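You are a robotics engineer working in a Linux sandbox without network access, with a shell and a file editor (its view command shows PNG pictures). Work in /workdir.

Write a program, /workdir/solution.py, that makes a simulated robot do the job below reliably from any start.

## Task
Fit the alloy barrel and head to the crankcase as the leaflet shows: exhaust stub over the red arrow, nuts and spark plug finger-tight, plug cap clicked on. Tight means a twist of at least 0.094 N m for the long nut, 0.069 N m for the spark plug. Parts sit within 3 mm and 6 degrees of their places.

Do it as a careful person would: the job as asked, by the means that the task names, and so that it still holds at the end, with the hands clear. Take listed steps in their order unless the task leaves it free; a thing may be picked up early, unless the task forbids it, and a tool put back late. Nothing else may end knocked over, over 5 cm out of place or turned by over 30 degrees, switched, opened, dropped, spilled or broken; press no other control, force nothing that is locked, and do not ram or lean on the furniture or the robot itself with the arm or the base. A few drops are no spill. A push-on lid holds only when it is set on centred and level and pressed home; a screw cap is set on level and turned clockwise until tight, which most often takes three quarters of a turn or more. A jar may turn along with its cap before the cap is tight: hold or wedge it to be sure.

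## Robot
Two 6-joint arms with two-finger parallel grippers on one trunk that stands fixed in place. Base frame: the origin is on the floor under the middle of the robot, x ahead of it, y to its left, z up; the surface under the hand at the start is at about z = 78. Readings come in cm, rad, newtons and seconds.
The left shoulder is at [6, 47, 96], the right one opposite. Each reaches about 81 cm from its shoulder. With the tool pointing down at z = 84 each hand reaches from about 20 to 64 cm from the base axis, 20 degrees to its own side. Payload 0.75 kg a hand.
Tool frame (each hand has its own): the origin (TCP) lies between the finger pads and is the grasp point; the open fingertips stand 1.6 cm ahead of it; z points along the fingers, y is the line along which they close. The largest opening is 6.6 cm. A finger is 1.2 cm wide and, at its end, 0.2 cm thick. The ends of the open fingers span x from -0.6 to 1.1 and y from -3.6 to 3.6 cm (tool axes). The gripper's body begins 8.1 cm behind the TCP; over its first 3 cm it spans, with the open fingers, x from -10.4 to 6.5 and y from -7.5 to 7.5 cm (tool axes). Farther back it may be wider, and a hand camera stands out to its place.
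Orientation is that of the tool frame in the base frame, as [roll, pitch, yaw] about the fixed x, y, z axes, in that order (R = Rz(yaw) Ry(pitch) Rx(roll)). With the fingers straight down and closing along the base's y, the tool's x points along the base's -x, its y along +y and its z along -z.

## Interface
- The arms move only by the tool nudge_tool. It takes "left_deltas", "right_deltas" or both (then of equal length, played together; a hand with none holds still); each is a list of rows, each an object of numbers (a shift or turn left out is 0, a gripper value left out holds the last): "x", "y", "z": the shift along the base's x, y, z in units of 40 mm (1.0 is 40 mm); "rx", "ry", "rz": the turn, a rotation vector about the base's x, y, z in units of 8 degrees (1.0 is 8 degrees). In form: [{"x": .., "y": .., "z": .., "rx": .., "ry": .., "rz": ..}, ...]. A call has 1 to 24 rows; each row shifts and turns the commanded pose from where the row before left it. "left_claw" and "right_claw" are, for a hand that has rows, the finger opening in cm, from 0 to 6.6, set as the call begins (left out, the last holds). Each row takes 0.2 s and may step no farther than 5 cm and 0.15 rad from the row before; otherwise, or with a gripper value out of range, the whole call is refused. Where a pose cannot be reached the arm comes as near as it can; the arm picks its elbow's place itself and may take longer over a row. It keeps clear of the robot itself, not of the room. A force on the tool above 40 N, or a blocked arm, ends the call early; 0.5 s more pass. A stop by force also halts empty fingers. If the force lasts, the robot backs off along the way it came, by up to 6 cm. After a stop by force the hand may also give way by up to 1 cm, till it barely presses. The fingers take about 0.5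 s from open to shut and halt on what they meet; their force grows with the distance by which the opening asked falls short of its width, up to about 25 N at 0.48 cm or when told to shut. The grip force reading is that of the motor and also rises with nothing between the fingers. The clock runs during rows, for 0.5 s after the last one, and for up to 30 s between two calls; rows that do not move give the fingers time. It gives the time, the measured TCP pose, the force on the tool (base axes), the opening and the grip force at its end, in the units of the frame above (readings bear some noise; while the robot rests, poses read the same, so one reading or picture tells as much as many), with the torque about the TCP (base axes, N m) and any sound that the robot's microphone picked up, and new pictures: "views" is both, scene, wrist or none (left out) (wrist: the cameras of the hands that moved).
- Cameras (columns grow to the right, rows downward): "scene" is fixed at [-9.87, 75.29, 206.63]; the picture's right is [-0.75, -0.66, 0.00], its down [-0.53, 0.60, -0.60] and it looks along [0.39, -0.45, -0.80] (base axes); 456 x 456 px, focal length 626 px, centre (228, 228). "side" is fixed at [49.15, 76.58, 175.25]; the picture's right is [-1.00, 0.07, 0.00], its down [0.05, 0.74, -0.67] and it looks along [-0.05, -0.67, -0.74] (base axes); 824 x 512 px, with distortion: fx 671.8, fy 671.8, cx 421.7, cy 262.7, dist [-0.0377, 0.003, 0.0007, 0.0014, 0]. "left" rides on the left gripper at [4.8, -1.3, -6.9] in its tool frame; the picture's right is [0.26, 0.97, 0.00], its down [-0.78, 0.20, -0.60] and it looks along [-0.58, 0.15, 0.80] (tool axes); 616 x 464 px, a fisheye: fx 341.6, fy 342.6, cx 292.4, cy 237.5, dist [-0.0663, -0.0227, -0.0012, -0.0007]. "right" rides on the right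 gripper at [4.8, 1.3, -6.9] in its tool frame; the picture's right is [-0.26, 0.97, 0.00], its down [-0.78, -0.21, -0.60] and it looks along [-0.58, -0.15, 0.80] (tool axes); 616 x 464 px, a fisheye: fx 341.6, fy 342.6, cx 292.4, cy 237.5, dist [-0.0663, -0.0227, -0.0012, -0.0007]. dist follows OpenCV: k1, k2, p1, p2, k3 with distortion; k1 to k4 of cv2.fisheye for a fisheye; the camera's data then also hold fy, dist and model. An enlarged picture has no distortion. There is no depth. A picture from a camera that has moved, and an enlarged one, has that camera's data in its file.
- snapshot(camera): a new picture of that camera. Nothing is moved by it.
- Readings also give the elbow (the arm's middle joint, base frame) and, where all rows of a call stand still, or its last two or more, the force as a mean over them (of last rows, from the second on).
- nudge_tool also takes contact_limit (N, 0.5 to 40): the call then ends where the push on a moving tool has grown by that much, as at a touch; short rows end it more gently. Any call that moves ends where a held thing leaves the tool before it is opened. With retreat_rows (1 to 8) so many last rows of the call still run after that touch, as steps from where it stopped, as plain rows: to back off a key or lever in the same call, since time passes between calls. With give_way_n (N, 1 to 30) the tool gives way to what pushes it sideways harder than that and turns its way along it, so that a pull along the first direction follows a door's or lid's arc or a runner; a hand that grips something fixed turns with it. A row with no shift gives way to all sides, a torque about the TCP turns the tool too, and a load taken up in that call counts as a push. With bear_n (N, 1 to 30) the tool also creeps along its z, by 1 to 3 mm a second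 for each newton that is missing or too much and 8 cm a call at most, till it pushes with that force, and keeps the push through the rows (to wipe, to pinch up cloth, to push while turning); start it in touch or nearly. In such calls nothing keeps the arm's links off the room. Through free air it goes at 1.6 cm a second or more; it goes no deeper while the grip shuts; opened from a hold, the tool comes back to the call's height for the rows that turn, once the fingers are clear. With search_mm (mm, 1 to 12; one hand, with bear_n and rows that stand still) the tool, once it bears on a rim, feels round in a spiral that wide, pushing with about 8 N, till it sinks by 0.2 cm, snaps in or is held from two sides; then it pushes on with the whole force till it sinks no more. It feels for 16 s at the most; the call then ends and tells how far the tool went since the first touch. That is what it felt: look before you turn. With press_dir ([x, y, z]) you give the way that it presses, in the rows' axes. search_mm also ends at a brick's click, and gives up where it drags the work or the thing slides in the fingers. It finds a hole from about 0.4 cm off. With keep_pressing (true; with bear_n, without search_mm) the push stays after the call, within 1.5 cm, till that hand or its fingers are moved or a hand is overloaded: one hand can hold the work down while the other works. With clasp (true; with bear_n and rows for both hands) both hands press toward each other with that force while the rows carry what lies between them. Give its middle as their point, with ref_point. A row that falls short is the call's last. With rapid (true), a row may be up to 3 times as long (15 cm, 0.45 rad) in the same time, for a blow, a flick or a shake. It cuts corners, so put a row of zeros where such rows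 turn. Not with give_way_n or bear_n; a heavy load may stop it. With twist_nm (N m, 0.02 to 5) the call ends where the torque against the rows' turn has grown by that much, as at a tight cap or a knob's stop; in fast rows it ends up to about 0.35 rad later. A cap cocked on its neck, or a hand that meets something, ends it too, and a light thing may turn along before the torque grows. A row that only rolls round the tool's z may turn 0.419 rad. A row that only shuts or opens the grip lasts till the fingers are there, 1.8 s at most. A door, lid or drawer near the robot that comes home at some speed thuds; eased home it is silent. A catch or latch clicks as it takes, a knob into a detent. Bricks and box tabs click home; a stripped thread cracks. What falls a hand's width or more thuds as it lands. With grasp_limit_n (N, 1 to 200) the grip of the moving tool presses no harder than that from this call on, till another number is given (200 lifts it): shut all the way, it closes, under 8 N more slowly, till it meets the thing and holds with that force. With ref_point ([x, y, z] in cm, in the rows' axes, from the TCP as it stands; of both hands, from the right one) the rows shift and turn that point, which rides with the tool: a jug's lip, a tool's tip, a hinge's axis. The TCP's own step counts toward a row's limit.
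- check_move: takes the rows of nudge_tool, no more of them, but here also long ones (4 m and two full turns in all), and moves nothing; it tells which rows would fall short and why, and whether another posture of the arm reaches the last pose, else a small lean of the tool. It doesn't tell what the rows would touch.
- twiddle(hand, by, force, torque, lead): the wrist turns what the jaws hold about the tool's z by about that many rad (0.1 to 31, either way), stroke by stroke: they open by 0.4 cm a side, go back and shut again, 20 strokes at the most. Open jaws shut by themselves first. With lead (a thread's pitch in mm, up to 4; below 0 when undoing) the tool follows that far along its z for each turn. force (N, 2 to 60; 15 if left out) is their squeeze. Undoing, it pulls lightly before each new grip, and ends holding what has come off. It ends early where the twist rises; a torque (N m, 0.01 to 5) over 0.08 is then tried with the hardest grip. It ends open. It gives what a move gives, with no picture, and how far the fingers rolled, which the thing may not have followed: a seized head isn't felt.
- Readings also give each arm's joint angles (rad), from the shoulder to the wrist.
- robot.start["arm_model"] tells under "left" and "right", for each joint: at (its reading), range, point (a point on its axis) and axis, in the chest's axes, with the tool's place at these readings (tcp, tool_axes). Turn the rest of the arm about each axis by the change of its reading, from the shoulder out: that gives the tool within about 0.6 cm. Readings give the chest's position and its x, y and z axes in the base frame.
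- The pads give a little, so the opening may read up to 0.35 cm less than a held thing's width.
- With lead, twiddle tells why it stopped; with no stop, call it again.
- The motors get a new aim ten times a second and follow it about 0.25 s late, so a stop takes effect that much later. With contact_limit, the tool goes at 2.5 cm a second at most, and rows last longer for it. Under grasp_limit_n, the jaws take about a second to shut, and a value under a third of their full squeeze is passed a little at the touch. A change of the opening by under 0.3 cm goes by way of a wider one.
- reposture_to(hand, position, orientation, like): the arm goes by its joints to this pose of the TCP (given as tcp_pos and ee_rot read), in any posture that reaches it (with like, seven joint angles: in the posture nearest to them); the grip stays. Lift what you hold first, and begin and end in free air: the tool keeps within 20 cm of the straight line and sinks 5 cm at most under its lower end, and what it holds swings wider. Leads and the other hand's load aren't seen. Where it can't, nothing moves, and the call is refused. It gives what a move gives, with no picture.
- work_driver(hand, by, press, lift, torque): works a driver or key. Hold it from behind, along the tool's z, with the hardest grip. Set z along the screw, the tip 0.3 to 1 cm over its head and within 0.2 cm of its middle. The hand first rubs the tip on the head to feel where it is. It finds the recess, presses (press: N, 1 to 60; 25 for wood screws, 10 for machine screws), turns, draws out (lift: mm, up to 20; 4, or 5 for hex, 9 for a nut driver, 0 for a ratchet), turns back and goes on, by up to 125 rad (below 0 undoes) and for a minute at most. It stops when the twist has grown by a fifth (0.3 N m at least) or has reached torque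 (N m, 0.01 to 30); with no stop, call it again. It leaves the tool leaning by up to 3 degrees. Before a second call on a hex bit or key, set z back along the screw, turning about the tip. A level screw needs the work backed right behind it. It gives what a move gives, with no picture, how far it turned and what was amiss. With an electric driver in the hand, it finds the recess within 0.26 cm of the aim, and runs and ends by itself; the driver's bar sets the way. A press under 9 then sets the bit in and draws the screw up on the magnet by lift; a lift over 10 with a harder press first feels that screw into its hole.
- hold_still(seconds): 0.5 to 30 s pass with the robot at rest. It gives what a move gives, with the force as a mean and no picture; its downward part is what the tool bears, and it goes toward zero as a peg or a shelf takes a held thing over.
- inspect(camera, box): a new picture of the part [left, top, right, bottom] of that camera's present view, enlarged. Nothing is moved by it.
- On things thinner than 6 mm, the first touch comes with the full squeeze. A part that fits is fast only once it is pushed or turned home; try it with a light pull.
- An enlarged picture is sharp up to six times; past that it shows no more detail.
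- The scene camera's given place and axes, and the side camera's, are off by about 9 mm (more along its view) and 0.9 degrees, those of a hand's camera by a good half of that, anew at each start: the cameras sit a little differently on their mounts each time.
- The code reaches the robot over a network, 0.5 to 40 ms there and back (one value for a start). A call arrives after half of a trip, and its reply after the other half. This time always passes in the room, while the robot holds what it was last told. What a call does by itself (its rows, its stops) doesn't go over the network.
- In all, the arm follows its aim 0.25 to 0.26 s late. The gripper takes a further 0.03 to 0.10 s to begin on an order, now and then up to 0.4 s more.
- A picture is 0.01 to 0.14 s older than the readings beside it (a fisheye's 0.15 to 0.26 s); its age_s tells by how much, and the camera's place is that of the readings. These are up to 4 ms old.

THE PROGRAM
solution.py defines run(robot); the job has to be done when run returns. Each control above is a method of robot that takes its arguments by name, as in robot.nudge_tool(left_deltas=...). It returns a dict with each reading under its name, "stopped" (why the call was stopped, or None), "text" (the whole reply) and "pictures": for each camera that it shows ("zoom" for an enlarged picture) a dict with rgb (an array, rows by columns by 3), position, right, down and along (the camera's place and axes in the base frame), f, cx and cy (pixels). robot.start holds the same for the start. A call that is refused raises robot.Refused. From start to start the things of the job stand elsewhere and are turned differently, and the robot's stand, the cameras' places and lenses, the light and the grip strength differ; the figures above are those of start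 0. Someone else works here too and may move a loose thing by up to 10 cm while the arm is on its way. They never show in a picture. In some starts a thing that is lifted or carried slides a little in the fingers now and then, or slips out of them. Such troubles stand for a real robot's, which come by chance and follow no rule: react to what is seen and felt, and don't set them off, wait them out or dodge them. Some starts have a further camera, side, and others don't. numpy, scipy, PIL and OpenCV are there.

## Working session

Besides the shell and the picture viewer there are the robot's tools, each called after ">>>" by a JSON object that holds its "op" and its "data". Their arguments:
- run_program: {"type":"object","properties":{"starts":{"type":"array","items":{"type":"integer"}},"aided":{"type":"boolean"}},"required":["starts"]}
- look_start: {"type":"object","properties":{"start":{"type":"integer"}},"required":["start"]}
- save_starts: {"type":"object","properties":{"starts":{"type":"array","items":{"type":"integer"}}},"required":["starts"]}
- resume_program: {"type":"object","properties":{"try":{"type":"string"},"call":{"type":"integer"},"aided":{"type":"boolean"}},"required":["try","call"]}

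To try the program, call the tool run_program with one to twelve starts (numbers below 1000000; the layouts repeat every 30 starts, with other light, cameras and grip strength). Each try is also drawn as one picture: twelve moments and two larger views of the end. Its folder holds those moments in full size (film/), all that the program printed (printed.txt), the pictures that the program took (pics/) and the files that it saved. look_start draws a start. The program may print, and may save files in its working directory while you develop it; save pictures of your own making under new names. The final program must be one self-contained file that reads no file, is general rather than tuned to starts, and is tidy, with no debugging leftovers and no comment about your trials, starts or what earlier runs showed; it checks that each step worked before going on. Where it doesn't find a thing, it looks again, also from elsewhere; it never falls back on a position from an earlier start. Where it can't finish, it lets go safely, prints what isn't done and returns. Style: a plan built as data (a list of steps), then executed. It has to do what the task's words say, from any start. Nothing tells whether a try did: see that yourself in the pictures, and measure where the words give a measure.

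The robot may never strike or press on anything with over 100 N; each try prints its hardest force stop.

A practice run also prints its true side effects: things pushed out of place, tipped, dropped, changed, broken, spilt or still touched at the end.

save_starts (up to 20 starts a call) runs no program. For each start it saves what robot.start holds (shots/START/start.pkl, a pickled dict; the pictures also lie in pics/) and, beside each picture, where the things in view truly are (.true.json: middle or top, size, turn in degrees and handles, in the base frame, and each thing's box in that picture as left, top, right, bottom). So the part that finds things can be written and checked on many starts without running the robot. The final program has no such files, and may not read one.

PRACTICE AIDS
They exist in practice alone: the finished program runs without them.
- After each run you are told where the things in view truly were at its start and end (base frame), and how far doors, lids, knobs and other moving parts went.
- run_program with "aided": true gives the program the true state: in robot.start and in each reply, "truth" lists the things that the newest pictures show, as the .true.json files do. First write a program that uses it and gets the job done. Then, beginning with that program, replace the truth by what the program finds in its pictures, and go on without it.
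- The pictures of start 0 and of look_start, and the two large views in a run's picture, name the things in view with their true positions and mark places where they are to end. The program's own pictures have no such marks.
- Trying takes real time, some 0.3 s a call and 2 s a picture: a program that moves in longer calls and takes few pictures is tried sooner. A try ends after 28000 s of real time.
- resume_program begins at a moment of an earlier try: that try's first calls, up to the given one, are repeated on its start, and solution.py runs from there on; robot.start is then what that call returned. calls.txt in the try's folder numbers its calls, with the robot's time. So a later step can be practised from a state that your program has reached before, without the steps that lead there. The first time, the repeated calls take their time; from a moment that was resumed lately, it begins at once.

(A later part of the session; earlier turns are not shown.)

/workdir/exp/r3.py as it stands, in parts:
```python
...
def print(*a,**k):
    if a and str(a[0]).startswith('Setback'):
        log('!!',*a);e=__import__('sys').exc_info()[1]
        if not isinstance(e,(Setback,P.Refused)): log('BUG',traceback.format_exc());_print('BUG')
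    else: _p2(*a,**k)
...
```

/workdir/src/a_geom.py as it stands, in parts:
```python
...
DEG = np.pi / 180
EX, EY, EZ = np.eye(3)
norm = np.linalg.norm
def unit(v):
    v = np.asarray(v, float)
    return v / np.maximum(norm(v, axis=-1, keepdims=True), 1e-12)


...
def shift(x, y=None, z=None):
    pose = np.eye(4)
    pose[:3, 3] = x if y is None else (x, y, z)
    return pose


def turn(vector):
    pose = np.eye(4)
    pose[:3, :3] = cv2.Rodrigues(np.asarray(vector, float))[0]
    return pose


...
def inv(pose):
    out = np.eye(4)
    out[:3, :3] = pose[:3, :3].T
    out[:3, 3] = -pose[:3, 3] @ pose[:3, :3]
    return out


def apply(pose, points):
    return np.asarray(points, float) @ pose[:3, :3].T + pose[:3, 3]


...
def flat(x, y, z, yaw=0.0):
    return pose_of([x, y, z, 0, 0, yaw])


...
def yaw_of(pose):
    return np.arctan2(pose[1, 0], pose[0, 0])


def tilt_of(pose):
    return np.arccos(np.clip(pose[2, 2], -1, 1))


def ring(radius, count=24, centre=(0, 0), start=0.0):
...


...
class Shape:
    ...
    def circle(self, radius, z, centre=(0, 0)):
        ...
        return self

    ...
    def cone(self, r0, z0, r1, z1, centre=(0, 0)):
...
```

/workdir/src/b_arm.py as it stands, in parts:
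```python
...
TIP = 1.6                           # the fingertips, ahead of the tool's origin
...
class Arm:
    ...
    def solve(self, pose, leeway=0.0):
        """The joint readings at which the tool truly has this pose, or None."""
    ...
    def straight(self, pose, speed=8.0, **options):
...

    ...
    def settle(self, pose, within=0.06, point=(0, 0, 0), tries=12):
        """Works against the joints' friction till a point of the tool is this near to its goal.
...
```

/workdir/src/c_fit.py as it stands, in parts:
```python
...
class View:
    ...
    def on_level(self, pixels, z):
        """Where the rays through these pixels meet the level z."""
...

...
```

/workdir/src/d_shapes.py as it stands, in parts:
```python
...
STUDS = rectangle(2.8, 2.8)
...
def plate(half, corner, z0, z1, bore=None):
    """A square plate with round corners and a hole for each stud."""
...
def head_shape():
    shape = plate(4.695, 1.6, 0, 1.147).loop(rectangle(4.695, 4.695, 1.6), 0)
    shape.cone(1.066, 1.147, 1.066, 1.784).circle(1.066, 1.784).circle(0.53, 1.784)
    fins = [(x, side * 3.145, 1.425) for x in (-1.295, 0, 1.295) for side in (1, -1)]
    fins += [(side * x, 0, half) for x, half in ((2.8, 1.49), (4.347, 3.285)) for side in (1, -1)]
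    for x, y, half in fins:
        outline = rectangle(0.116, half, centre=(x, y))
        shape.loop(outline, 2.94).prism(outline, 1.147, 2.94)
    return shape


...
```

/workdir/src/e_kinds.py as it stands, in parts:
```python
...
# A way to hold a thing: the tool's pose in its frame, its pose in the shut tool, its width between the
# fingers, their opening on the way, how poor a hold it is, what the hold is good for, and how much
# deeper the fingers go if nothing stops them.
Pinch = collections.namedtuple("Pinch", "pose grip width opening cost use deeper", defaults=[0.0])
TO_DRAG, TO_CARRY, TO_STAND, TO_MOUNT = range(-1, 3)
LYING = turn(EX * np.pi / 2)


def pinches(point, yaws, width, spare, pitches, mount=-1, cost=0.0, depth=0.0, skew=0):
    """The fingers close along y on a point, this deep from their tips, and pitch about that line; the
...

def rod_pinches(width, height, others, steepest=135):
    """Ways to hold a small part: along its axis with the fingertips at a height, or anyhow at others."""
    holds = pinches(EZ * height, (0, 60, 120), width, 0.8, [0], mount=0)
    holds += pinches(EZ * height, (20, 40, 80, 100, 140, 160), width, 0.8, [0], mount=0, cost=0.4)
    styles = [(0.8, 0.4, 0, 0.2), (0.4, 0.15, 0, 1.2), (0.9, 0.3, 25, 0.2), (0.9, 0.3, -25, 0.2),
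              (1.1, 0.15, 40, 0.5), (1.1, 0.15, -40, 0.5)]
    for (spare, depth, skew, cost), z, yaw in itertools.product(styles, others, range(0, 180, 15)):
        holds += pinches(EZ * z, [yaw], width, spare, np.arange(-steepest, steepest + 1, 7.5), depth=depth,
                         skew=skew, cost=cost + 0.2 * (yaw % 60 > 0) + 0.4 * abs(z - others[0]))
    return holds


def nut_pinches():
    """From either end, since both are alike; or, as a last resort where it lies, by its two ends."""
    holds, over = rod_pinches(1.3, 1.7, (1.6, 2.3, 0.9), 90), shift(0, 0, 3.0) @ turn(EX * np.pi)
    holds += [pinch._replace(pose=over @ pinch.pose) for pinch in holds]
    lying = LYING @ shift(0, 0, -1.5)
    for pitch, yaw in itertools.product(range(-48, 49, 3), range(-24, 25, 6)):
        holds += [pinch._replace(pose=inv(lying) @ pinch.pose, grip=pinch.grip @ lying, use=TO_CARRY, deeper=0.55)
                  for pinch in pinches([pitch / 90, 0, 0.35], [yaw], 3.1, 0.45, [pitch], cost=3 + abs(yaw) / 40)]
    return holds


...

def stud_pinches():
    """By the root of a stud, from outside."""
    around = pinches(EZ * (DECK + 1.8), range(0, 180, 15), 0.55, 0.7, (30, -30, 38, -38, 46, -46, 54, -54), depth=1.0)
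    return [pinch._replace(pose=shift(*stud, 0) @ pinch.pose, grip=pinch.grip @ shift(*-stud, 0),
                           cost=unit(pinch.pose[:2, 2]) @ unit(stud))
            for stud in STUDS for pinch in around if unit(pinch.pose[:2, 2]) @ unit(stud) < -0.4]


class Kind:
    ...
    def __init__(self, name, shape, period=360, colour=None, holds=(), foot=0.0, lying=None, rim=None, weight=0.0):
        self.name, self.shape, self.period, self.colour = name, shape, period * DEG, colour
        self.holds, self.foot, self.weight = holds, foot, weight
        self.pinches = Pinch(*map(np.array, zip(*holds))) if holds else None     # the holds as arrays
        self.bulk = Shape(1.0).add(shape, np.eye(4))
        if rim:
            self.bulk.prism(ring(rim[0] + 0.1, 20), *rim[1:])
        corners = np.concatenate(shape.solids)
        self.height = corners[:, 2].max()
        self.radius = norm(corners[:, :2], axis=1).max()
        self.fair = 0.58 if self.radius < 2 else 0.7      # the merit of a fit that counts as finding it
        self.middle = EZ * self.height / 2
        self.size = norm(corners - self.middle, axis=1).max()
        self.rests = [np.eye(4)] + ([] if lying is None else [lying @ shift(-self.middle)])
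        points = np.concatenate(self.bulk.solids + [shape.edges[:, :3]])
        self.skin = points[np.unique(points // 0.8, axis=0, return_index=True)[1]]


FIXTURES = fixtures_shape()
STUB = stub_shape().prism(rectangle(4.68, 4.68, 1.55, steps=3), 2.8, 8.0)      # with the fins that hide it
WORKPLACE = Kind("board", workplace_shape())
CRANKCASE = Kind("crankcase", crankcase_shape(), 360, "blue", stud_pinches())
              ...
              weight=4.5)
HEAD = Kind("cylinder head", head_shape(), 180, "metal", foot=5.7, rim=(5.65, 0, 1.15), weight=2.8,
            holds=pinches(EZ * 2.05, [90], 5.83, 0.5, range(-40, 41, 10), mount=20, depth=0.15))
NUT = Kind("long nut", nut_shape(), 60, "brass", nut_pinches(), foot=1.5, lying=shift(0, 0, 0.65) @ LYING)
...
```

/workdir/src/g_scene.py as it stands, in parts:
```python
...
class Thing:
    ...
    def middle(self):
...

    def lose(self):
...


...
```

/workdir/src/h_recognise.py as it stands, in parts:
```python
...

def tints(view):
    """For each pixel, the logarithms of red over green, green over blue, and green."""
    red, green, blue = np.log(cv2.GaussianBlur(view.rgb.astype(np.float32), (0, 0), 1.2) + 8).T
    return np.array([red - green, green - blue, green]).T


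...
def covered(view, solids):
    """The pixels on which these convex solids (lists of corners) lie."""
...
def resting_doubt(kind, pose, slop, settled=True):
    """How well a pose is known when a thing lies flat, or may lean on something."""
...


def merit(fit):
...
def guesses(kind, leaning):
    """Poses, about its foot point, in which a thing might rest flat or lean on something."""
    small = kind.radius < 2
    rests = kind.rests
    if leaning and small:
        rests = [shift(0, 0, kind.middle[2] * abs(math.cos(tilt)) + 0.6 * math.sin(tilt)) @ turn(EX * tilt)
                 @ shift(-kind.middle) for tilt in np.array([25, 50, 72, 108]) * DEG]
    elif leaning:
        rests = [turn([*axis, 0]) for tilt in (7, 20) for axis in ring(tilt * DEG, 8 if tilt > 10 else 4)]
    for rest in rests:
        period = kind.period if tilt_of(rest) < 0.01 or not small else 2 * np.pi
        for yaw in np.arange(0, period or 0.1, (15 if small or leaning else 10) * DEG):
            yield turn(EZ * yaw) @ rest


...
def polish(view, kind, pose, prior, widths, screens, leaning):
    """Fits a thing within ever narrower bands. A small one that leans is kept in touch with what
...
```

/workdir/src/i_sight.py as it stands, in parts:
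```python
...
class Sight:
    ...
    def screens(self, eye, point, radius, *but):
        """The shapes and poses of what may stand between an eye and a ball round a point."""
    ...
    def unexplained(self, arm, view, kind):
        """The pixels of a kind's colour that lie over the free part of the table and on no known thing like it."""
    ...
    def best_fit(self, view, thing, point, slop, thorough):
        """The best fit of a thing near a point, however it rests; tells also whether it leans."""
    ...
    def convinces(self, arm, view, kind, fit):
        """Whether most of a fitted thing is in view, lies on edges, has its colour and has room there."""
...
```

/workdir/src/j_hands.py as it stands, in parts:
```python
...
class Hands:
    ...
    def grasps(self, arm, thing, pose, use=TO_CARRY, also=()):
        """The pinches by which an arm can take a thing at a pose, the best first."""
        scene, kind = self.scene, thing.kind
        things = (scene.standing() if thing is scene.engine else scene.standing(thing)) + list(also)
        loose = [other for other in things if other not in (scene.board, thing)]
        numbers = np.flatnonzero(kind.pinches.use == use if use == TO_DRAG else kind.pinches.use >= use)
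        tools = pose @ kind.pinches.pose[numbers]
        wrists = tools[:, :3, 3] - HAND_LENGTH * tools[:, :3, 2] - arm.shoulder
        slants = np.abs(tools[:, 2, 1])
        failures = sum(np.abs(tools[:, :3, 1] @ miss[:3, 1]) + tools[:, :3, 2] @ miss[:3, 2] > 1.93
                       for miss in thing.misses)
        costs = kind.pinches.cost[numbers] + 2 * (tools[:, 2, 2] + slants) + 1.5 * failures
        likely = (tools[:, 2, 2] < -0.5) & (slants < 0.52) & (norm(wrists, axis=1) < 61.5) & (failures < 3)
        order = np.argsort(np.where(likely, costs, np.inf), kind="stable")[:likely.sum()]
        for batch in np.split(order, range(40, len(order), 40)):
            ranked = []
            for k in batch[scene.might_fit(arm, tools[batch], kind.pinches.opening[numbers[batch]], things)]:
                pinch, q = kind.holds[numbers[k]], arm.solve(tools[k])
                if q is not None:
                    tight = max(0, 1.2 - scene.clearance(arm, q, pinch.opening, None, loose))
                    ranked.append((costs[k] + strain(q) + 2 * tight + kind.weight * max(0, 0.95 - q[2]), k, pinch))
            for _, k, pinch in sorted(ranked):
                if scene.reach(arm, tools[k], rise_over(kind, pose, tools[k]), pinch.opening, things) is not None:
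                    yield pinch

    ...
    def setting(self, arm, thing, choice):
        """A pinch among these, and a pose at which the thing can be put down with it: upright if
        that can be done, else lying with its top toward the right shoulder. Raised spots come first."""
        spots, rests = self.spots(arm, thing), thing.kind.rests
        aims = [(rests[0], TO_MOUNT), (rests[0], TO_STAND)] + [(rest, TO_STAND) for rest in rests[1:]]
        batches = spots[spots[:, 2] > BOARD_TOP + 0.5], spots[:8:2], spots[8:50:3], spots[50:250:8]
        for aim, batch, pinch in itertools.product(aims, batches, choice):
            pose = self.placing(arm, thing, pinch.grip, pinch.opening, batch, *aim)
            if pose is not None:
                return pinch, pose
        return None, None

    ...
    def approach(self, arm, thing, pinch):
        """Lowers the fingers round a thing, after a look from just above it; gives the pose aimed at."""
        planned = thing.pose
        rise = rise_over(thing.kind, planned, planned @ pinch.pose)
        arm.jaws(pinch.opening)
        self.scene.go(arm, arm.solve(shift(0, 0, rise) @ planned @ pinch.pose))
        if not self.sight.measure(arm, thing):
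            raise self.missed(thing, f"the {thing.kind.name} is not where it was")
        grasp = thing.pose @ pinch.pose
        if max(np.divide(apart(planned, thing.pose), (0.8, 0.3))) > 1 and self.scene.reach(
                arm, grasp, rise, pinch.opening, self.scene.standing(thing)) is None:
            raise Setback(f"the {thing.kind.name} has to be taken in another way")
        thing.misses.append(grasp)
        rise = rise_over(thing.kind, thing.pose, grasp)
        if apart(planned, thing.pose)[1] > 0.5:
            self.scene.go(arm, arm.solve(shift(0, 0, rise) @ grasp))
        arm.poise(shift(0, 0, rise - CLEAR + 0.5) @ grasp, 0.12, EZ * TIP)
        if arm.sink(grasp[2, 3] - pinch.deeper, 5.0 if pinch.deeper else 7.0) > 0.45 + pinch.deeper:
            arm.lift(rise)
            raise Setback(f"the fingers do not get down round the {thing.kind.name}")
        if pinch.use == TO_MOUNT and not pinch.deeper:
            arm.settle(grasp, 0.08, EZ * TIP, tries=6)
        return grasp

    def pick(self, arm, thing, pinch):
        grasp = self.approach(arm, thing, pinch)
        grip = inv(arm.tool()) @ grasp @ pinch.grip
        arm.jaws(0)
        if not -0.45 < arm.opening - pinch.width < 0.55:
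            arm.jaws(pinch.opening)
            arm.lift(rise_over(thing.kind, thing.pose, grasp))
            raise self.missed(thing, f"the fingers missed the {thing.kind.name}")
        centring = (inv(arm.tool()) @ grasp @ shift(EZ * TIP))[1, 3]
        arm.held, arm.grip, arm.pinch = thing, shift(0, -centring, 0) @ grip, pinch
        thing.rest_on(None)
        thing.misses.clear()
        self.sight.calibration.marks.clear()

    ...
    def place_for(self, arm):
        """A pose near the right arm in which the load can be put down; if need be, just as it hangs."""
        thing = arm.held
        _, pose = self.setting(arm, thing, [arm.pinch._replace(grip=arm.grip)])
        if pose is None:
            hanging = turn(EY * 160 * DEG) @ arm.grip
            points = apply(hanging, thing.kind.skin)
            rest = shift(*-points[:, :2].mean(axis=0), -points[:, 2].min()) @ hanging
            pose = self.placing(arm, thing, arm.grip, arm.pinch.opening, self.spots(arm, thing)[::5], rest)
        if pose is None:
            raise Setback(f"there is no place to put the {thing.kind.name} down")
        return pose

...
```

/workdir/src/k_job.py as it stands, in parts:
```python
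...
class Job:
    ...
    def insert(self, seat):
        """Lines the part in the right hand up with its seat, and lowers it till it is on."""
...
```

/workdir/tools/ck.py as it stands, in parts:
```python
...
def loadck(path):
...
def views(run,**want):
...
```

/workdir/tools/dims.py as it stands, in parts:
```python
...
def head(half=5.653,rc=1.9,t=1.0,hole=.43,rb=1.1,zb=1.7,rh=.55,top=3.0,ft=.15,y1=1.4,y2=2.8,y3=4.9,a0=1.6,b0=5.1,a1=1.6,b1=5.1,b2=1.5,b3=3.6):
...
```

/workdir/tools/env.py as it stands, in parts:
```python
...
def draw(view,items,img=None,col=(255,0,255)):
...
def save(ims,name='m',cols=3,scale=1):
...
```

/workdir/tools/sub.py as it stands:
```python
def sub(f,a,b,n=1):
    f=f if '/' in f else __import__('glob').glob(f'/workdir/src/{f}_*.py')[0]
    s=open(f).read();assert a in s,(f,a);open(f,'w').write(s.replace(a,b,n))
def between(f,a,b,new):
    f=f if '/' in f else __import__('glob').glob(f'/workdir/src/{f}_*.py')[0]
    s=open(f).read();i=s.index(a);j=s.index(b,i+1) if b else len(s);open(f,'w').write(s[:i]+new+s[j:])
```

```bash
cd /workdir && export OMP_NUM_THREADS=1 OPENBLAS_NUM_THREADS=1 && cat > /tmp/e1.py <<'E'
import sys;sys.path.insert(0,'tools')
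from sub import *
sub('d','''    shape.cone(1.066, 1.147, 1.066, 1.784).circle(1.066, 1.784).circle(0.53, 1.784)
''','''    shape.cone(1.066, 1.147, 1.066, 1.784).circle(1.066, 1.784).circle(0.53, 1.784).circle(0.53, 0)
    for stud in STUDS:
        shape.circle(0.39, 0, stud)
''')
sub('e','''# fingers, their opening on the way, how poor a hold it is, what the hold is good for, and how much
# deeper the fingers go if nothing stops them.
Pinch = collections.namedtuple("Pinch", "pose grip width opening cost use deeper", defaults=[0.0])''',
'''# fingers, their opening on the way, how poor a hold it is, what the hold is good for, how much
# deeper the fingers go if nothing stops them, and how far one of them is then slid under the thing.
Pinch = collections.namedtuple("Pinch", "pose grip width opening cost use deeper under", defaults=[0.0, 0.0])''')
sub('e','''def rod_pinches(''','''def carrying(holds, pose, **changes):
    """Holds that were laid out for a thing in a pose, and are only good for moving it."""
    return [pinch._replace(pose=inv(pose) @ pinch.pose, grip=pinch.grip @ pose, use=TO_CARRY, **changes)
            for pinch in holds]


def rod_pinches(''')
sub('e','''    lying = LYING @ shift(0, 0, -1.5)
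''','')
sub('e','''        holds += [pinch._replace(pose=inv(lying) @ pinch.pose, grip=pinch.grip @ lying, use=TO_CARRY, deeper=0.55)
                  for pinch in pinches([pitch / 90, 0, 0.35], [yaw], 3.1, 0.45, [pitch], cost=3 + abs(yaw) / 40)]
''','''        holds += carrying(pinches([pitch / 90, 0, 0.35], [yaw], 3.1, 0.45, [pitch], cost=3 + abs(yaw) / 40),
                          LYING @ shift(0, 0, -1.5), deeper=0.55)
''')
sub('e','''def stud_pinches(''','''def head_pinches():
    """Across the inner fins, or by the two at one side; if it has fallen over, by a corner of its plate."""
    pitches = range(-40, 41, 10)
    holds = pinches(EZ * 2.05, [90], 5.83, 0.5, pitches, mount=20, depth=0.15)
    for skew in (0, -15):
        holds += pinches([0, 3.57, 1.7], (90, 270), 1.78, 0.45, pitches, cost=1.5, skew=skew)
    for pose in CORNERS_UP:
        for skew in (0, 20, -20):
            holds += carrying(pinches(EZ * 4.2, [0], 1.15, 1.3, pitches, cost=2.0, skew=skew), pose)
        for skew, radius, spare in ((-40, 4.6, 1.75), (-50, 4.05, 2.1), (-58, 3.6, 2.4)):
            holds += carrying(pinches(EZ * radius, [0], 1.15, spare, pitches[1:-1], cost=2.0, depth=0.2, skew=skew),
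                              pose, under=1.4)
    return holds


def stud_pinches(''')
sub('e','''LYING = turn(EX * np.pi / 2)
''','''LYING = turn(EX * np.pi / 2)
CORNERS_UP = [LYING @ flat(0, 0, -0.57, yaw * DEG) for yaw in (36, -36, 144, -144)]     # the head on edge
''')
sub('e','''weight=2.8,
            holds=pinches(EZ * 2.05, [90], 5.83, 0.5, range(-40, 41, 10), mount=20, depth=0.15))''','weight=2.8)')
sub('e','''180, "metal", foot=5.7''','''180, "metal", head_pinches(), foot=5.7''')
sub('e','''return_index=True)[1]]
''','''return_index=True)[1]]

    def grounded(self, pose):
        """A pose, shifted so that the thing rests on the level zero with its middle over the origin."""
        return shift(*-apply(pose, self.middle)[:2], -apply(pose, self.skin)[:, 2].min()) @ pose
''')
sub('j','''            hanging = turn(EY * 160 * DEG) @ arm.grip
            points = apply(hanging, thing.kind.skin)
            rest = shift(*-points[:, :2].mean(axis=0), -points[:, 2].min()) @ hanging
''','''            rest = thing.kind.grounded(turn(EY * 160 * DEG) @ arm.grip)
''')
sub('j','''        slants = np.abs(tools[:, 2, 1])
''','''        slants = np.abs(tools[:, 2, 1]) * (kind.pinches.under[numbers] == 0)
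''')
sub('j','''        that can be done, else lying with its top toward the right shoulder. Raised spots come first."""''',
'''        that can be done, else lying with its top toward the right shoulder, or tilted so that it
        settles upright. Raised spots come first."""''')
sub('j','''for rest in rests[1:]]
''','''for rest in rests[1:]]
        if thing.kind is HEAD:
            aims += [(HEAD.grounded(turn(-EX * lean * DEG) @ pose), None) for lean in (50, 35) for pose in CORNERS_UP]
''')
sub('j','''            arm.settle(grasp, 0.08, EZ * TIP, tries=6)
''','''            arm.settle(grasp, 0.08, EZ * TIP, tries=6)
        if pinch.under:
            grasp = shift(pinch.under * unit((thing.middle() - grasp[:3, 3]) * [1, 1, 0])) @ grasp
            arm.straight(grasp, 2.0)
''')
sub('j','''arm.opening - pinch.width < 0.55:''','''arm.opening - pinch.width < 0.55 + 1.5 * pinch.under:''')
sub('h','''ring(tilt * DEG, 8 if tilt > 10 else 4)]
''','''ring(tilt * DEG, 8 if tilt > 10 else 4)]
        if kind is HEAD:
            rests += [kind.grounded(turn([*axis, 0])) for tilt, count in ((45, 8), (75, 12), (100, 12), (130, 8), (165, 4))
                      for axis in ring(tilt * DEG, count)]
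''')
E
python3 /tmp/e1.py; cat tools/env.py; grep -n "def outline" -A22 src/a_geom.py; grep -n "def blend" -B40 -A6 src/a_geom.py | sed -n 1,70p
```

```text
import sys,pickle,glob,json,time
for _f in sorted(glob.glob('/workdir/src/*.py')): exec(compile(open(_f).read(),_f,'exec'))
np.set_printoptions(suppress=True,linewidth=190,precision=2)
def campose(z): return frame(z['position'],z['along'],z['right'])
def draw(view,items,img=None,col=(255,0,255)):
    img=view.rgb.copy() if img is None else img
    for sh,po in items:
        _,px,n=view.outline(sh,po)
        for p in px: cv2.circle(img,tuple(np.round(p*16).astype(int)),16,col,-1,cv2.LINE_AA,4)
    return img
def save(ims,name='m',cols=3,scale=1):
    ims=[cv2.resize(i,(int(616*scale),int(616*scale)),interpolation=cv2.INTER_AREA) for i in ims]
    cols=min(cols,len(ims))
    while len(ims)%cols: ims.append(0*ims[0])
    cv2.imwrite(f'/workdir/pics/{name}.png',np.vstack([np.hstack(ims[i:i+cols]) for i in range(0,len(ims),cols)])[...,::-1])
def plot(panels,name='p',W=1400,H=150):
    out=[]
    for title,curves in panels:
        im=np.full((H,W,3),255,np.uint8);xs=np.concatenate([c[0] for c in curves]);ys=np.concatenate([c[1] for c in curves])
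        x0,x1,y0,y1=xs.min(),xs.max(),ys.min(),ys.max()+1e-9
        for (x,y),col in zip(curves,[(200,0,0),(0,0,220),(0,150,0),(0,0,0)]):
            P=np.c_[(np.array(x)-x0)/(x1-x0)*(W-20)+10,H-8-(np.array(y)-y0)/(y1-y0)*(H-16)].astype(np.int32)
            cv2.polylines(im,[P],False,col,1,cv2.LINE_AA)
            for p in P: cv2.circle(im,tuple(map(int,p)),2,col,-1)
        cv2.putText(im,f'{title} [{y0:.2f},{y1:.2f}]',(5,14),0,.45,(0,0,0),1);im[-1]=128;out.append(im)
    cv2.imwrite(f'/workdir/pics/{name}.png',np.vstack(out))
import inspect as _i
from scipy.spatial import cKDTree
def bundle(fn,groups,fixed=(),iters=8,sig0=4,**init):
    """groups: list of [views,pose,prior]; fn(view,**par)"""
    par={k:v.default for k,v in list(_i.signature(fn).parameters.items())[1:]};par.update(init)
    names=[k for k in par if k not in fixed];n=len(names);means=[g[1].copy() for g in groups];N=n+6*len(groups)
    for it in range(iters):
        sig=max(.9,sig0*.7**it);H=np.zeros((N,N));H[:n,:n]=30*np.eye(n);g0=np.zeros(N);rows=[]
        for i,(views,po,prior) in enumerate(groups):
            sl=slice(n+6*i,n+6*i+6);H[sl,sl]=prior;g0[sl]=-prior@six_of(inv(means[i])@po)
            for v in views:
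                pts,px,nr=v.outline(fn(v,**par),po)
                if len(pts)<5: continue
                J=np.zeros((len(pts),N));J[:,sl]=edge_rates(v,po,pts,nr)
                for j,k in enumerate(names):
                    p2,px2,_=v.outline(fn(v,**{**par,k:par[k]+1e-6}),po)
                    if len(p2)!=len(pts):
                        d,ix=cKDTree(p2).query(pts);px2=np.where(d[:,None]<1e-4,px2[ix],px)
                    J[:,j]=((px2-px)*nr).sum(1)/1e-6
                o,s=v.edges_near(px,nr,int(2.5*sig+2));rows.append((J,o,s))
        J,o,s=map(np.concatenate,zip(*rows));x=np.zeros(N)
        for _ in range(8):
            m=s*np.exp(-.5*((o-(J@x)[:,None])/sig)**2);m/=m.sum(1,keepdims=True)+.1
            A=J.T@(J*m.sum(1,keepdims=True))/sig**2+H;x=np.linalg.solve(A,J.T@(m*o).sum(1)/sig**2+g0)
        for j,k in enumerate(names): par[k]+=x[j]
        for i,g in enumerate(groups): g[1]=g[1]@pose_of(x[n+6*i:n+6*i+6])
    sd=np.sqrt(np.diag(np.linalg.inv(A)))
    print(fn.__name__,', '.join(f'{k}={par[k]:.3f}'+(f'(±{sd[j]:.2f})' if sd[j]>.015 else '') for j,k in enumerate(names)),'match',m.sum(1).mean().round(2))
    return par,np.array([six_of(inv(a)@g[1]) for a,g in zip(means,groups)])*[1,1,1,57.3,57.3,57.3]
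RUNS=['/workdir/runs/010_start121']+sorted(glob.glob('/workdir/runs/011_start*'))
def load(run):
    D=pickle.load(open(run+'/log.pkl','rb'));A={}
    for side,(sh,mount,err) in D['arms'].items():
        a=Arm.__new__(Arm);a.side=side;a.outward=1 if side=='left' else -1;a.shoulder,a.mount,a.errors=sh,mount,err;A[side]=a
    D['A']=A
    T={t['name']:t for t in D['truth']};n=[k for k in D['marks'] if not T[k].get('tilt')]
    P=np.array([D['marks'][k][0][:2,3] for k in n]);Q=np.array([T[k]['centre'][:2] for k in n]);p,q=P-P.mean(0),Q-Q.mean(0)
    yaw=np.arctan2((p[:,0]*q[:,1]-p[:,1]*q[:,0]).sum(),(p*q).sum());D['G']=flat(*Q.mean(0),0,yaw)@shift(*-P.mean(0),0)
    return D
def viewof(D,z,true=True):
    a=D['A'][z['hand']];T=(D['G'] if true else np.eye(4))@a.tool(z['q']);return View(z,T@a.eye(),[(fingers(z['w']),T)])
217:    def outline(self, eye):
218-        """Points and tangents of the edges and silhouettes that are seen from the eye, but not end-on."""
219-        centre, axis, radius, slope = np.split(self.flanks, [3, 6, 7], axis=1)
220-        height = ((eye - centre) * axis).sum(axis=1, keepdims=True)
221-        radial = eye - centre - height * axis
222-        cosine = (radius + slope * height) / np.maximum(norm(radial, axis=1, keepdims=True), 1e-9)
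223-        sine = np.sqrt(np.maximum(0, 1 - cosine ** 2))
224-        rows = [self.edges]
225-        for side in (1, -1):
226-            spoke = cosine * unit(radial) + side * sine * np.cross(axis, unit(radial))
227-            rows.append(np.c_[centre + radius * spoke, axis + slope * spoke][sine[:, 0] > 0.1])
228-        rows = np.concatenate(rows)
229-        rows = rows[norm(np.cross(unit(rows[:, :3] - eye), rows[:, 3:]), axis=1) > 0.2]
230-        rows = rows[~self.hides(rows[:, :3], eye)]
231-        return rows[:, :3], rows[:, 3:]
64-def apply(pose, points):
65-    return np.asarray(points, float) @ pose[:3, :3].T + pose[:3, 3]
66-
67-
68-def pose_of(six):
69-    """The pose with this shift and rotation vector."""
70-    pose = turn(six[3:])
71-    pose[:3, 3] = six[:3]
72-    return pose
73-
74-
75-def six_of(pose):
76-    return np.r_[pose[:3, 3], turn_of(pose)]
77-
78-
79-def moved(pose, six):
80-    """A pose after a shift, and a turn about its own origin, both in base axes."""
81-    out = turn(six[3:]) @ pose
82-    out[:3, 3] = pose[:3, 3] + six[:3]
83-    return out
84-
85-
86-def spun(pose, angle, point):
87-    """A pose after a turn about the upright through a point."""
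88-    return shift(point) @ turn(EZ * angle) @ shift(-point) @ pose
89-
90-
91-def flat(x, y, z, yaw=0.0):
92-    return pose_of([x, y, z, 0, 0, yaw])
93-
94-
95-def frame(origin, z, x):
96-    """The pose at origin with this z axis, and its x axis as near to x as can be."""
97-    pose = shift(origin)
98-    pose[:3, 2] = unit(z)
99-    pose[:3, 1] = unit(np.cross(z, x))
100-    pose[:3, 0] = np.cross(pose[:3, 1], pose[:3, 2])
101-    return pose
102-
103-
104:def blend(a, b, part):
105-    """The pose that lies this part of the way from a to b."""
106-    return moved(a, part * np.r_[(b - a)[:3, 3], turn_of(b @ inv(a))])
107-
108-
109-def apart(a, b):
110-    """Distance and angle between two poses."""
```

```bash
cd /workdir && export OMP_NUM_THREADS=1 OPENBLAS_NUM_THREADS=1 && cat > /tmp/b.py <<'E'
exec(open('tools/ck.py').read())
for run,n0 in (('608',747),('629',199),('613',206),('611',591)):
    job=loadck(f'runs/055_start{run}/ck_{n0:04d}.pkl');head=job.scene.parts[3];S=job.sight;H=job.hands
    for a in job.scene.arms: a.held=None
    if run!='611':
      head.lose()
      vs=[v for v in views('runs/055_start'+run,kind='cylinder head') if n0<v.z['n']<n0+140]
      for v in vs:
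        t=[x for x in v.z['truth'] if x['name']=='cylinder head']
        p=v.on_level(v.size/2,80.9)[0]
        if not t: continue
        t=t[0];t0=time.time();fit,leans=S.best_fit(v,head,p,0,True);ok=S.convinces(job.right,v,HEAD,fit)
        print(run,v.z['n'],f'm{merit(fit):.2f} n{fit.count}',leans,ok,apply(fit.pose,HEAD.middle),round(tilt_of(fit.pose)/DEG),round(yaw_of(fit.pose)/DEG),t['centre'],t['yaw'],'off',round(norm((p-t['centre'])[:2]),1),round(time.time()-t0,1))
        if ok: pose=fit.pose
      head.pose=pose
    t0=time.time();g=list(itertools.islice(H.grasps(job.right,head,head.pose),150));print(len(g),time.time()-t0)
    for p in g[:4]: print('  ',p.cost,p.under,p.use,p.width,job.right.solve(head.pose@p.pose),(head.pose@p.pose)[2,:3])
    if g:
        p,pose=H.setting(job.right,head,g[:3]);print(pose is not None and (pose[:3,3],tilt_of(pose)/DEG,job.right.solve(pose@inv(p.grip))),time.time()-t0)
E
python3 /tmp/b.py
```

```text
608 790 m0.61 n259 True False [57.63 40.66 82.4 ] 42 78 [63.6, -36.2, 79.7] -173.0 off 79.6 2.4
608 796 m0.98 n256 True True [ 63.91 -36.18  79.83] 178 -173 [63.6, -36.2, 79.7] -173.0 off 3.6 2.9
608 828 m0.49 n99 True False [ 57.66 -40.34  81.73] 123 95 [63.6, -36.2, 79.7] -173.0 off 2.6 2.3
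608 839 m0.97 n281 True True [ 63.89 -36.24  79.83] 177 7 [63.6, -36.2, 79.7] -173.0 off 4.4 4.4
608 846 m0.54 n190 True False [ 58.73 -42.78  82.1 ] 130 107 [63.6, -36.2, 79.7] -173.0 off 1.5 3.3
608 856 m0.44 n134 True False [ 62.58 -36.17  80.5 ] 166 98 [63.6, -36.2, 79.7] -173.0 off 1.8 2.7
608 862 m0.40 n144 True False [ 55.77 -33.5   83.01] 57 128 [63.6, -36.2, 79.7] -173.0 off 0.6 2.5
608 867 m0.45 n132 True False [56.75 48.24 83.79] 45 121 [63.6, -36.2, 79.7] -173.0 off 89.6 2.2
608 876 m0.98 n257 True True [ 63.85 -36.21  79.86] 178 7 [63.6, -36.2, 79.7] -173.0 off 1.4 2.2
608 879 m0.53 n157 True False [ 55.52 -34.23  83.15] 53 102 [63.6, -36.2, 79.7] -173.0 off 1.1 2.6
608 883 m0.19 n97 False False [ 65.86 -36.23  79.6 ] 4 99 [63.6, -36.2, 79.7] -173.0 off 1.8 2.6
16 0.06428980827331543
   4.666666666666666 1.4 0 1.15 [-0.12  0.75  1.51  1.05  0.87 -0.42] [-0.03  0.74 -0.67]
   4.733333333333333 1.4 0 1.15 [-0.14  0.85  1.3   0.92  1.1  -0.28] [ 0.09  0.74 -0.66]
   4.733333333333333 1.4 0 1.15 [-0.09  0.67  1.68  1.27  0.66 -0.62] [-0.14  0.74 -0.65]
   5.333333333333334 1.4 0 1.15 [-0.06  0.73  1.44  0.78  0.83 -0.14] [-0.03  0.62 -0.79]
(array([ 43.72, -41.37,  81.8 ]), np.float64(40.00000000000001), array([ 0.38,  0.9 ,  1.06, -0.41,  1.98,  1.12])) 0.07386207580566406
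629 221 m0.28 n125 True False [ 54.67 -52.94  83.1 ] 48 27 [59.9, -48.3, 79.7] 94.0 off 12.1 2.4
629 225 m0.32 n83 False False [ 62.35 -47.76  79.48] 1 5 [59.9, -48.3, 79.7] 94.0 off 3.9 2.2
629 234 m0.23 n103 False False [58.05 45.28 79.48] 1 19 [59.9, -48.3, 79.7] 94.0 off 83.8 3.1
629 245 m0.55 n227 True False [ 53.84 -47.55  81.59] 52 114 [59.9, -48.3, 79.7] 94.0 off 1.8 3.0
629 249 m0.17 n70 False False [ 61.88 -46.73  79.46] 1 6 [59.9, -48.3, 79.7] 94.0 off 2.9 2.3
629 250 m0.61 n179 True False [ 29.92 -49.34  83.58] 100 96 [59.9, -48.3, 79.7] 94.0 off 29.5 2.9
629 262 m0.71 n225 True True [27.28 35.42 83.66] 96 87 [59.9, -48.3, 79.7] 94.0 off 96.2 2.3
629 266 m0.94 n272 True True [ 60.7  -47.65  79.77] 177 -85 [59.9, -48.3, 79.7] 94.0 off 1.9 2.3
629 282 m0.10 n30 False False [ 59.32 -47.38  79.47] 0 46 [59.9, -48.3, 79.7] 94.0 off 2.9 1.8
629 285 m0.94 n210 True True [ 60.78 -47.65  79.76] 177 95 [59.9, -48.3, 79.7] 94.0 off 1.1 2.2
629 296 m0.50 n129 True False [ 51.69 -41.3   83.94] 80 178 [59.9, -48.3, 79.7] 94.0 off 1.7 2.6
629 300 m0.23 n63 False False [ 62.08 -47.68  79.49] 1 96 [59.9, -48.3, 79.7] 94.0 off 1.2 1.8
629 311 m0.98 n236 True True [ 60.73 -47.66  79.8 ] 177 -85 [59.9, -48.3, 79.7] 94.0 off 0.8 2.3
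629 314 m0.97 n210 True True [ 60.86 -47.7   79.85] 177 -85 [59.9, -48.3, 79.7] 94.0 off 0.1 2.1
629 327 m0.06 n51 False False [ 60.65 -38.12  80.68] 2 5 [59.9, -48.3, 79.7] 94.0 off 6.6 4.1
629 330 m0.97 n169 True True [ 60.77 -47.68  79.77] 177 95 [59.9, -48.3, 79.7] 94.0 off 1.3 2.3
28 0.0790553092956543
   4.8 1.4 0 1.15 [-0.39  0.76  1.5   0.96  1.16 -0.34] [ 0.19  0.75 -0.64]
   4.866666666666667 1.4 0 1.15 [-0.39  0.88  1.29  0.89  1.39 -0.25] [ 0.3   0.75 -0.6 ]
   4.733333333333333 1.4 0 1.15 [ 0.36  0.63  1.83 -1.45  0.87  0.45] [ 0.15 -0.78 -0.6 ]
   4.8 1.4 0 1.15 [ 0.4   0.72  1.67 -1.29  1.06  0.32] [ 0.25 -0.78 -0.57]
(array([ 49.81, -66.76,  81.8 ]), np.float64(40.00000000000001), array([-0.05,  0.88,  1.1 , -0.81,  1.7 , -2.41])) 0.09004354476928711
613 215 m0.74 n183 True True [ 43.26 -38.84  83.29] 93 -3 [41.6, -37.7, 83.7] -111.0 off 6.4 2.9
613 219 m0.56 n108 True False [ 40.67 -40.76  82.17] 106 -15 [41.6, -37.7, 83.7] -111.0 off 3.1 3.0
613 223 m0.80 n369 True True [ 41.55 -37.54  83.69] 73 69 [41.6, -37.7, 83.7] -111.0 off 0.7 2.8
613 263 m0.56 n178 True False [62.51 45.08 83.28] 70 96 [41.6, -37.7, 83.7] -111.0 off 88.1 2.2
613 282 m0.45 n80 True False [ 40.9  -39.74  83.14] 98 -168 [41.6, -37.7, 83.7] -111.0 off 5.9 2.6
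613 290 m0.55 n166 True False [ 43.23 -40.48  78.79] 19 105 [41.6, -37.7, 83.7] -111.0 off 3.3 2.8
613 293 m0.76 n348 True True [ 41.54 -37.61  83.68] 73 69 [41.6, -37.7, 83.7] -111.0 off 1.0 2.7
613 306 m0.89 n152 True False [ 41.88 -37.94  84.84] 76 61 [41.6, -37.7, 83.7] -111.0 off 2.1 1.9
613 332 m0.70 n268 True True [ 35.26 -32.16  85.27] 73 114 [41.6, -37.7, 83.7] -111.0 off 8.1 3.0
42 0.137312650680542
   2.066666666666667 0.0 0 1.15 [ 0.5   0.34  1.68 -0.02  1.46 -1.08] [ 0.19  0.29 -0.94]
   2.066666666666667 0.0 0 1.15 [ 0.49  0.33  1.7  -0.02  1.45  2.05] [-0.19 -0.29 -0.94]
   2.0 0.0 0 1.15 [ 0.58  0.41  1.62 -0.14  1.55 -1.  ] [ 0.35  0.29 -0.89]
   2.1333333333333333 0.0 0 1.15 [ 0.42  0.29  1.75  0.12  1.37 -1.17] [ 0.03  0.29 -0.96]
(array([ 53.14, -59.83,  81.8 ]), np.float64(40.000000000000014), array([-0.59,  1.07,  0.71,  0.74,  1.87, -0.72])) 0.14922642707824707
Traceback (most recent call last):
  File "/tmp/b.py", line 16, in <module>
    t0=time.time();g=list(itertools.islice(H.grasps(job.right,head,head.pose),150));print(len(g),time.time()-t0)
                     ~~~~^^^^^^^^^^^^^^^^^^^^^^^^^^^^^^^^^^^^^^^^^^^^^^^^^^^^^^^^^^
  File "/workdir/src/j_hands.py", line 53, in grasps
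    tools = pose @ kind.pinches.pose[numbers]
            ~~~~~^~~~~~~~~~~~~~~~~~~~~~~~~~~~
ValueError: matmul: Input operand 0 does not have enough dimensions (has 0, gufunc core with signature (n?,k),(k,m?)->(n?,m?) requires 1)
```

```bash
cd /workdir && export OMP_NUM_THREADS=1 OPENBLAS_NUM_THREADS=1 && cat > /tmp/e2.py <<'E'
import sys;sys.path.insert(0,'tools')
from sub import *
between('h','''        if kind is HEAD:
''','''    for rest in rests:''','''        rests += [kind.grounded(turn([*axis, 0])) for tilt, count in TUMBLES * (kind is HEAD)
                  for axis in ring(tilt * DEG, count)]
''')
sub('h','''

def tints(''','''TUMBLES = [(40, 8), (60, 12), (78, 12), (100, 12), (120, 12), (140, 8), (162, 8), (180, 1)]    # tilts, and how many ways


def tints(''')
E
python3 /tmp/e2.py; grep -n "TUMBLES" -B3 -A4 src/h_recognise.py
cat > /tmp/b.py <<'E'
exec(open('tools/ck.py').read())
ims=[]
for run,n0 in [(('608',747),('629',199),('613',206))[int(k)] for k in sys.argv[1]]:
    job=loadck(f'runs/055_start{run}/ck_{n0:04d}.pkl');head=job.scene.parts[3];S=job.sight;H=job.hands
    for a in job.scene.arms: a.held=None
    head.lose()
    vs=[v for v in views('runs/055_start'+run,kind='cylinder head') if n0<v.z['n']<n0+(400 if run=='613' else 140)]
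    for v in vs:
        t=[x for x in v.z['truth'] if x['name']=='cylinder head']
        if not t: continue
        t=t[0];p=v.on_level(v.size/2,80.9)[0]
        t0=time.time();fit,leans=S.best_fit(v,head,p,0,True);S.woods[job.right]=v.z['wood'];ok=S.convinces(job.right,v,HEAD,fit)
        sc=S.screens(v.pose[:3,3],p,HEAD.size,head);f2=fit
        for _ in range(2): f2=max(f2,polish(v,HEAD,f2.pose,resting_doubt(HEAD,f2.pose,1,False),(.5,.2),sc,True),key=worth)
        patch=covered(v,[apply(f2.pose,s) for s in HEAD.shape.solids])&~covered(v,[apply(v.screens[0][1],s) for s in v.screens[0][0].solids])
        print(run,v.z['n'],f'm{merit(fit):.2f} n{fit.count}',int(leans),int(ok),'err',round(norm(apply(fit.pose,HEAD.middle)-t['centre']),1),round(tilt_of(fit.pose)/DEG),f'-> m{merit(f2):.2f} n{f2.count}',round(norm(apply(f2.pose,HEAD.middle)-t['centre']),1),round(tilt_of(f2.pose)/DEG),'col',S.unexplained(job.right,v,HEAD)[patch].mean().round(2),round(time.time()-t0,1))
        if merit(f2)>.55 and norm(apply(f2.pose,HEAD.middle)-t['centre'])>1.3: ims.append(draw(v,[(HEAD.shape,f2.pose)]));cv2.putText(ims[-1],str(v.z['n']),(5,40),0,1.5,(255,255,0),3)
save(ims,'m'+sys.argv[1],5,.5)
E
python3 /tmp/b.py 01 > /tmp/o1 & python3 /tmp/b.py 2 > /tmp/o2; wait; cat /tmp/o1 /tmp/o2
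```

```text
10-    "blue": ((-0.8, -0.25), (-0.75, -0.36), (-1.5, 1)),
11-    "metal": ((-0.24, -0.06), (-0.38, -0.13), (-1.2, 1)),
12-}
13:TUMBLES = [(40, 8), (60, 12), (78, 12), (100, 12), (120, 12), (140, 8), (162, 8), (180, 1)]    # tilts, and how many ways
14-
15-
16-def tints(view):
17-    """For each pixel, the logarithms of red over green, green over blue, and green."""
--
112-                 @ shift(-kind.middle) for tilt in np.array([25, 50, 72, 108]) * DEG]
113-    elif leaning:
114-        rests = [turn([*axis, 0]) for tilt in (7, 20) for axis in ring(tilt * DEG, 8 if tilt > 10 else 4)]
115:        rests += [kind.grounded(turn([*axis, 0])) for tilt, count in TUMBLES * (kind is HEAD)
116-                  for axis in ring(tilt * DEG, count)]
117-    for rest in rests:
118-        period = kind.period if tilt_of(rest) < 0.01 or not small else 2 * np.pi
119-        for yaw in np.arange(0, period or 0.1, (15 if small or leaning else 10) * DEG):
608 790 m0.72 n253 1 1 err 78.1 42 -> m0.74 n250 75.8 42 col 0.17 3.4
608 796 m0.37 n112 1 0 err 7.2 119 -> m0.37 n112 7.2 119 col 0.01 3.9
608 828 m0.57 n219 1 0 err 7.6 121 -> m0.61 n231 7.7 121 col 0.4 3.3
608 839 m0.63 n174 1 0 err 0.4 178 -> m0.91 n266 0.3 177 col 0.82 6.4
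608 846 m0.53 n215 1 0 err 8.8 48 -> m0.62 n174 3.9 48 col 0.01 4.9
608 856 m0.98 n278 1 1 err 0.3 178 -> m0.98 n278 0.3 178 col 0.8 3.9
608 862 m0.96 n240 1 1 err 0.3 178 -> m0.96 n240 0.3 178 col 0.78 3.7
608 867 m0.12 n74 0 0 err 93.8 1 -> m0.12 n74 93.8 1 col 0.02 3.4
608 876 m0.98 n257 1 1 err 0.3 178 -> m0.98 n257 0.3 178 col 0.8 3.5
608 879 m0.99 n249 1 1 err 0.3 177 -> m0.99 n249 0.3 177 col 0.76 4.3
608 883 m0.97 n224 1 1 err 0.3 178 -> m0.98 n225 0.3 178 col 0.74 4.2
629 221 m0.66 n206 1 0 err 7.3 112 -> m0.66 n206 7.3 112 col 0.12 3.7
629 225 m0.87 n142 1 0 err 1.2 177 -> m0.87 n142 1.2 177 col 0.77 3.2
629 234 m0.23 n103 0 0 err 93.6 1 -> m0.23 n103 93.6 1 col 0.26 4.5
629 245 m0.94 n241 1 1 err 1.1 177 -> m0.94 n241 1.1 177 col 0.73 4.5
629 249 m0.17 n70 0 0 err 2.5 1 -> m0.17 n70 2.5 1 col 0.82 3.3
629 250 m0.74 n252 1 1 err 30.5 80 -> m0.74 n252 30.5 80 col 0.0 4.4
629 262 m0.71 n225 1 1 err 89.9 96 -> m0.71 n225 89.9 96 col 0.09 3.6
629 266 m0.94 n272 1 1 err 1.0 177 -> m0.94 n272 1.0 177 col 0.8 3.4
629 282 m0.10 n30 0 0 err 1.1 0 -> m0.10 n30 1.1 0 col 0.48 2.6
629 285 m0.94 n209 1 1 err 1.1 177 -> m0.94 n210 1.1 177 col 0.84 3.0
629 296 m0.45 n117 1 0 err 11.9 80 -> m0.45 n117 11.9 80 col 0.0 3.9
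629 300 m0.97 n146 1 1 err 1.1 177 -> m0.97 n146 1.1 177 col 0.72 2.7
629 311 m0.98 n236 1 1 err 1.0 177 -> m0.98 n236 1.0 177 col 0.92 3.4
629 314 m0.97 n210 1 1 err 1.1 177 -> m0.97 n210 1.1 177 col 0.92 3.2
629 327 m0.06 n51 0 0 err 10.3 2 -> m0.11 n65 10.3 4 col 0.0 6.9
629 330 m0.97 n169 1 1 err 1.1 177 -> m0.97 n169 1.1 177 col 0.86 3.3
613 215 m0.74 n183 1 1 err 2.1 93 -> m0.74 n183 2.1 93 col 0.77 3.9
613 219 m0.50 n117 1 0 err 3.1 76 -> m0.69 n162 2.4 76 col 0.3 4.2
613 223 m0.66 n203 1 0 err 3.1 55 -> m0.66 n203 3.1 55 col 0.04 4.1
613 263 m0.43 n105 1 0 err 85.3 119 -> m0.43 n105 85.3 119 col 0.13 3.3
613 282 m0.41 n94 1 0 err 2.1 89 -> m0.50 n69 4.0 87 col 0.57 3.9
613 290 m0.45 n181 1 0 err 3.6 115 -> m0.45 n181 3.6 115 col 0.44 4.5
613 293 m0.29 n107 0 0 err 5.2 1 -> m0.29 n107 5.2 1 col 0.43 4.0
613 306 m0.96 n68 1 0 err 3.7 98 -> m0.96 n68 3.7 98 col 0.45 2.7
613 332 m0.73 n253 1 1 err 8.6 73 -> m0.77 n247 7.2 73 col 0.04 4.0
613 354 m0.13 n62 0 0 err 5.5 1 -> m0.13 n62 5.5 1 col 0.36 4.0
613 358 m0.36 n38 1 0 err 63.9 34 -> m0.35 n86 62.7 42 col 0.03 3.3
613 362 m0.42 n162 1 0 err 2.5 14 -> m0.42 n162 2.5 14 col 0.24 4.5
613 366 m0.46 n142 1 0 err 4.6 57 -> m0.48 n145 4.8 57 col 0.44 4.0
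613 395 m0.66 n268 1 0 err 0.6 73 -> m0.79 n321 0.4 73 col 0.93 4.3
613 434 m0.16 n76 0 0 err 4.5 1 -> m0.24 n76 5.9 7 col 0.45 4.2
613 438 m0.52 n180 1 0 err 3.3 125 -> m0.52 n180 3.3 125 col 0.57 4.3
613 439 m0.73 n248 1 1 err 11.1 100 -> m0.74 n250 11.6 100 col 0.32 3.6
613 464 m0.93 n473 1 1 err 0.1 73 -> m0.93 n473 0.1 73 col 0.27 4.2
613 468 m0.77 n243 1 1 err 57.5 36 -> m0.77 n243 57.5 36 col 0.0 8.6
613 499 m0.73 n158 1 1 err 3.0 91 -> m0.73 n158 3.0 91 col 0.44 3.9
613 507 m0.36 n135 0 0 err 4.9 1 -> m0.36 n135 4.9 1 col 0.38 4.1
613 510 m0.28 n96 0 0 err 5.3 1 -> m0.33 n90 6.4 5 col 0.33 3.8
613 518 m0.23 n88 1 0 err 45.5 69 -> m0.28 n97 47.1 69 col 0.22 3.5
613 573 m0.73 n175 1 1 err 55.8 119 -> m0.73 n175 55.8 119 col 0.15 8.1
613 577 m0.64 n98 1 0 err 4.1 112 -> m0.67 n128 5.6 110 col 0.06 4.5
613 580 m0.63 n95 1 0 err 2.5 91 -> m0.68 n130 1.4 91 col 0.7 4.0
613 585 m0.74 n47 0 0 err 6.5 0 -> m0.78 n49 6.4 6 col 0.01 3.2
613 588 m0.60 n123 1 0 err 1.5 92 -> m0.76 n278 1.5 91 col 0.88 4.0
613 595 m0.72 n245 1 1 err 70.6 145 -> m0.72 n245 70.6 145 col 0.0 5.1
613 598 m0.73 n245 1 1 err 70.0 145 -> m0.74 n257 70.5 145 col 0.06 4.8
```

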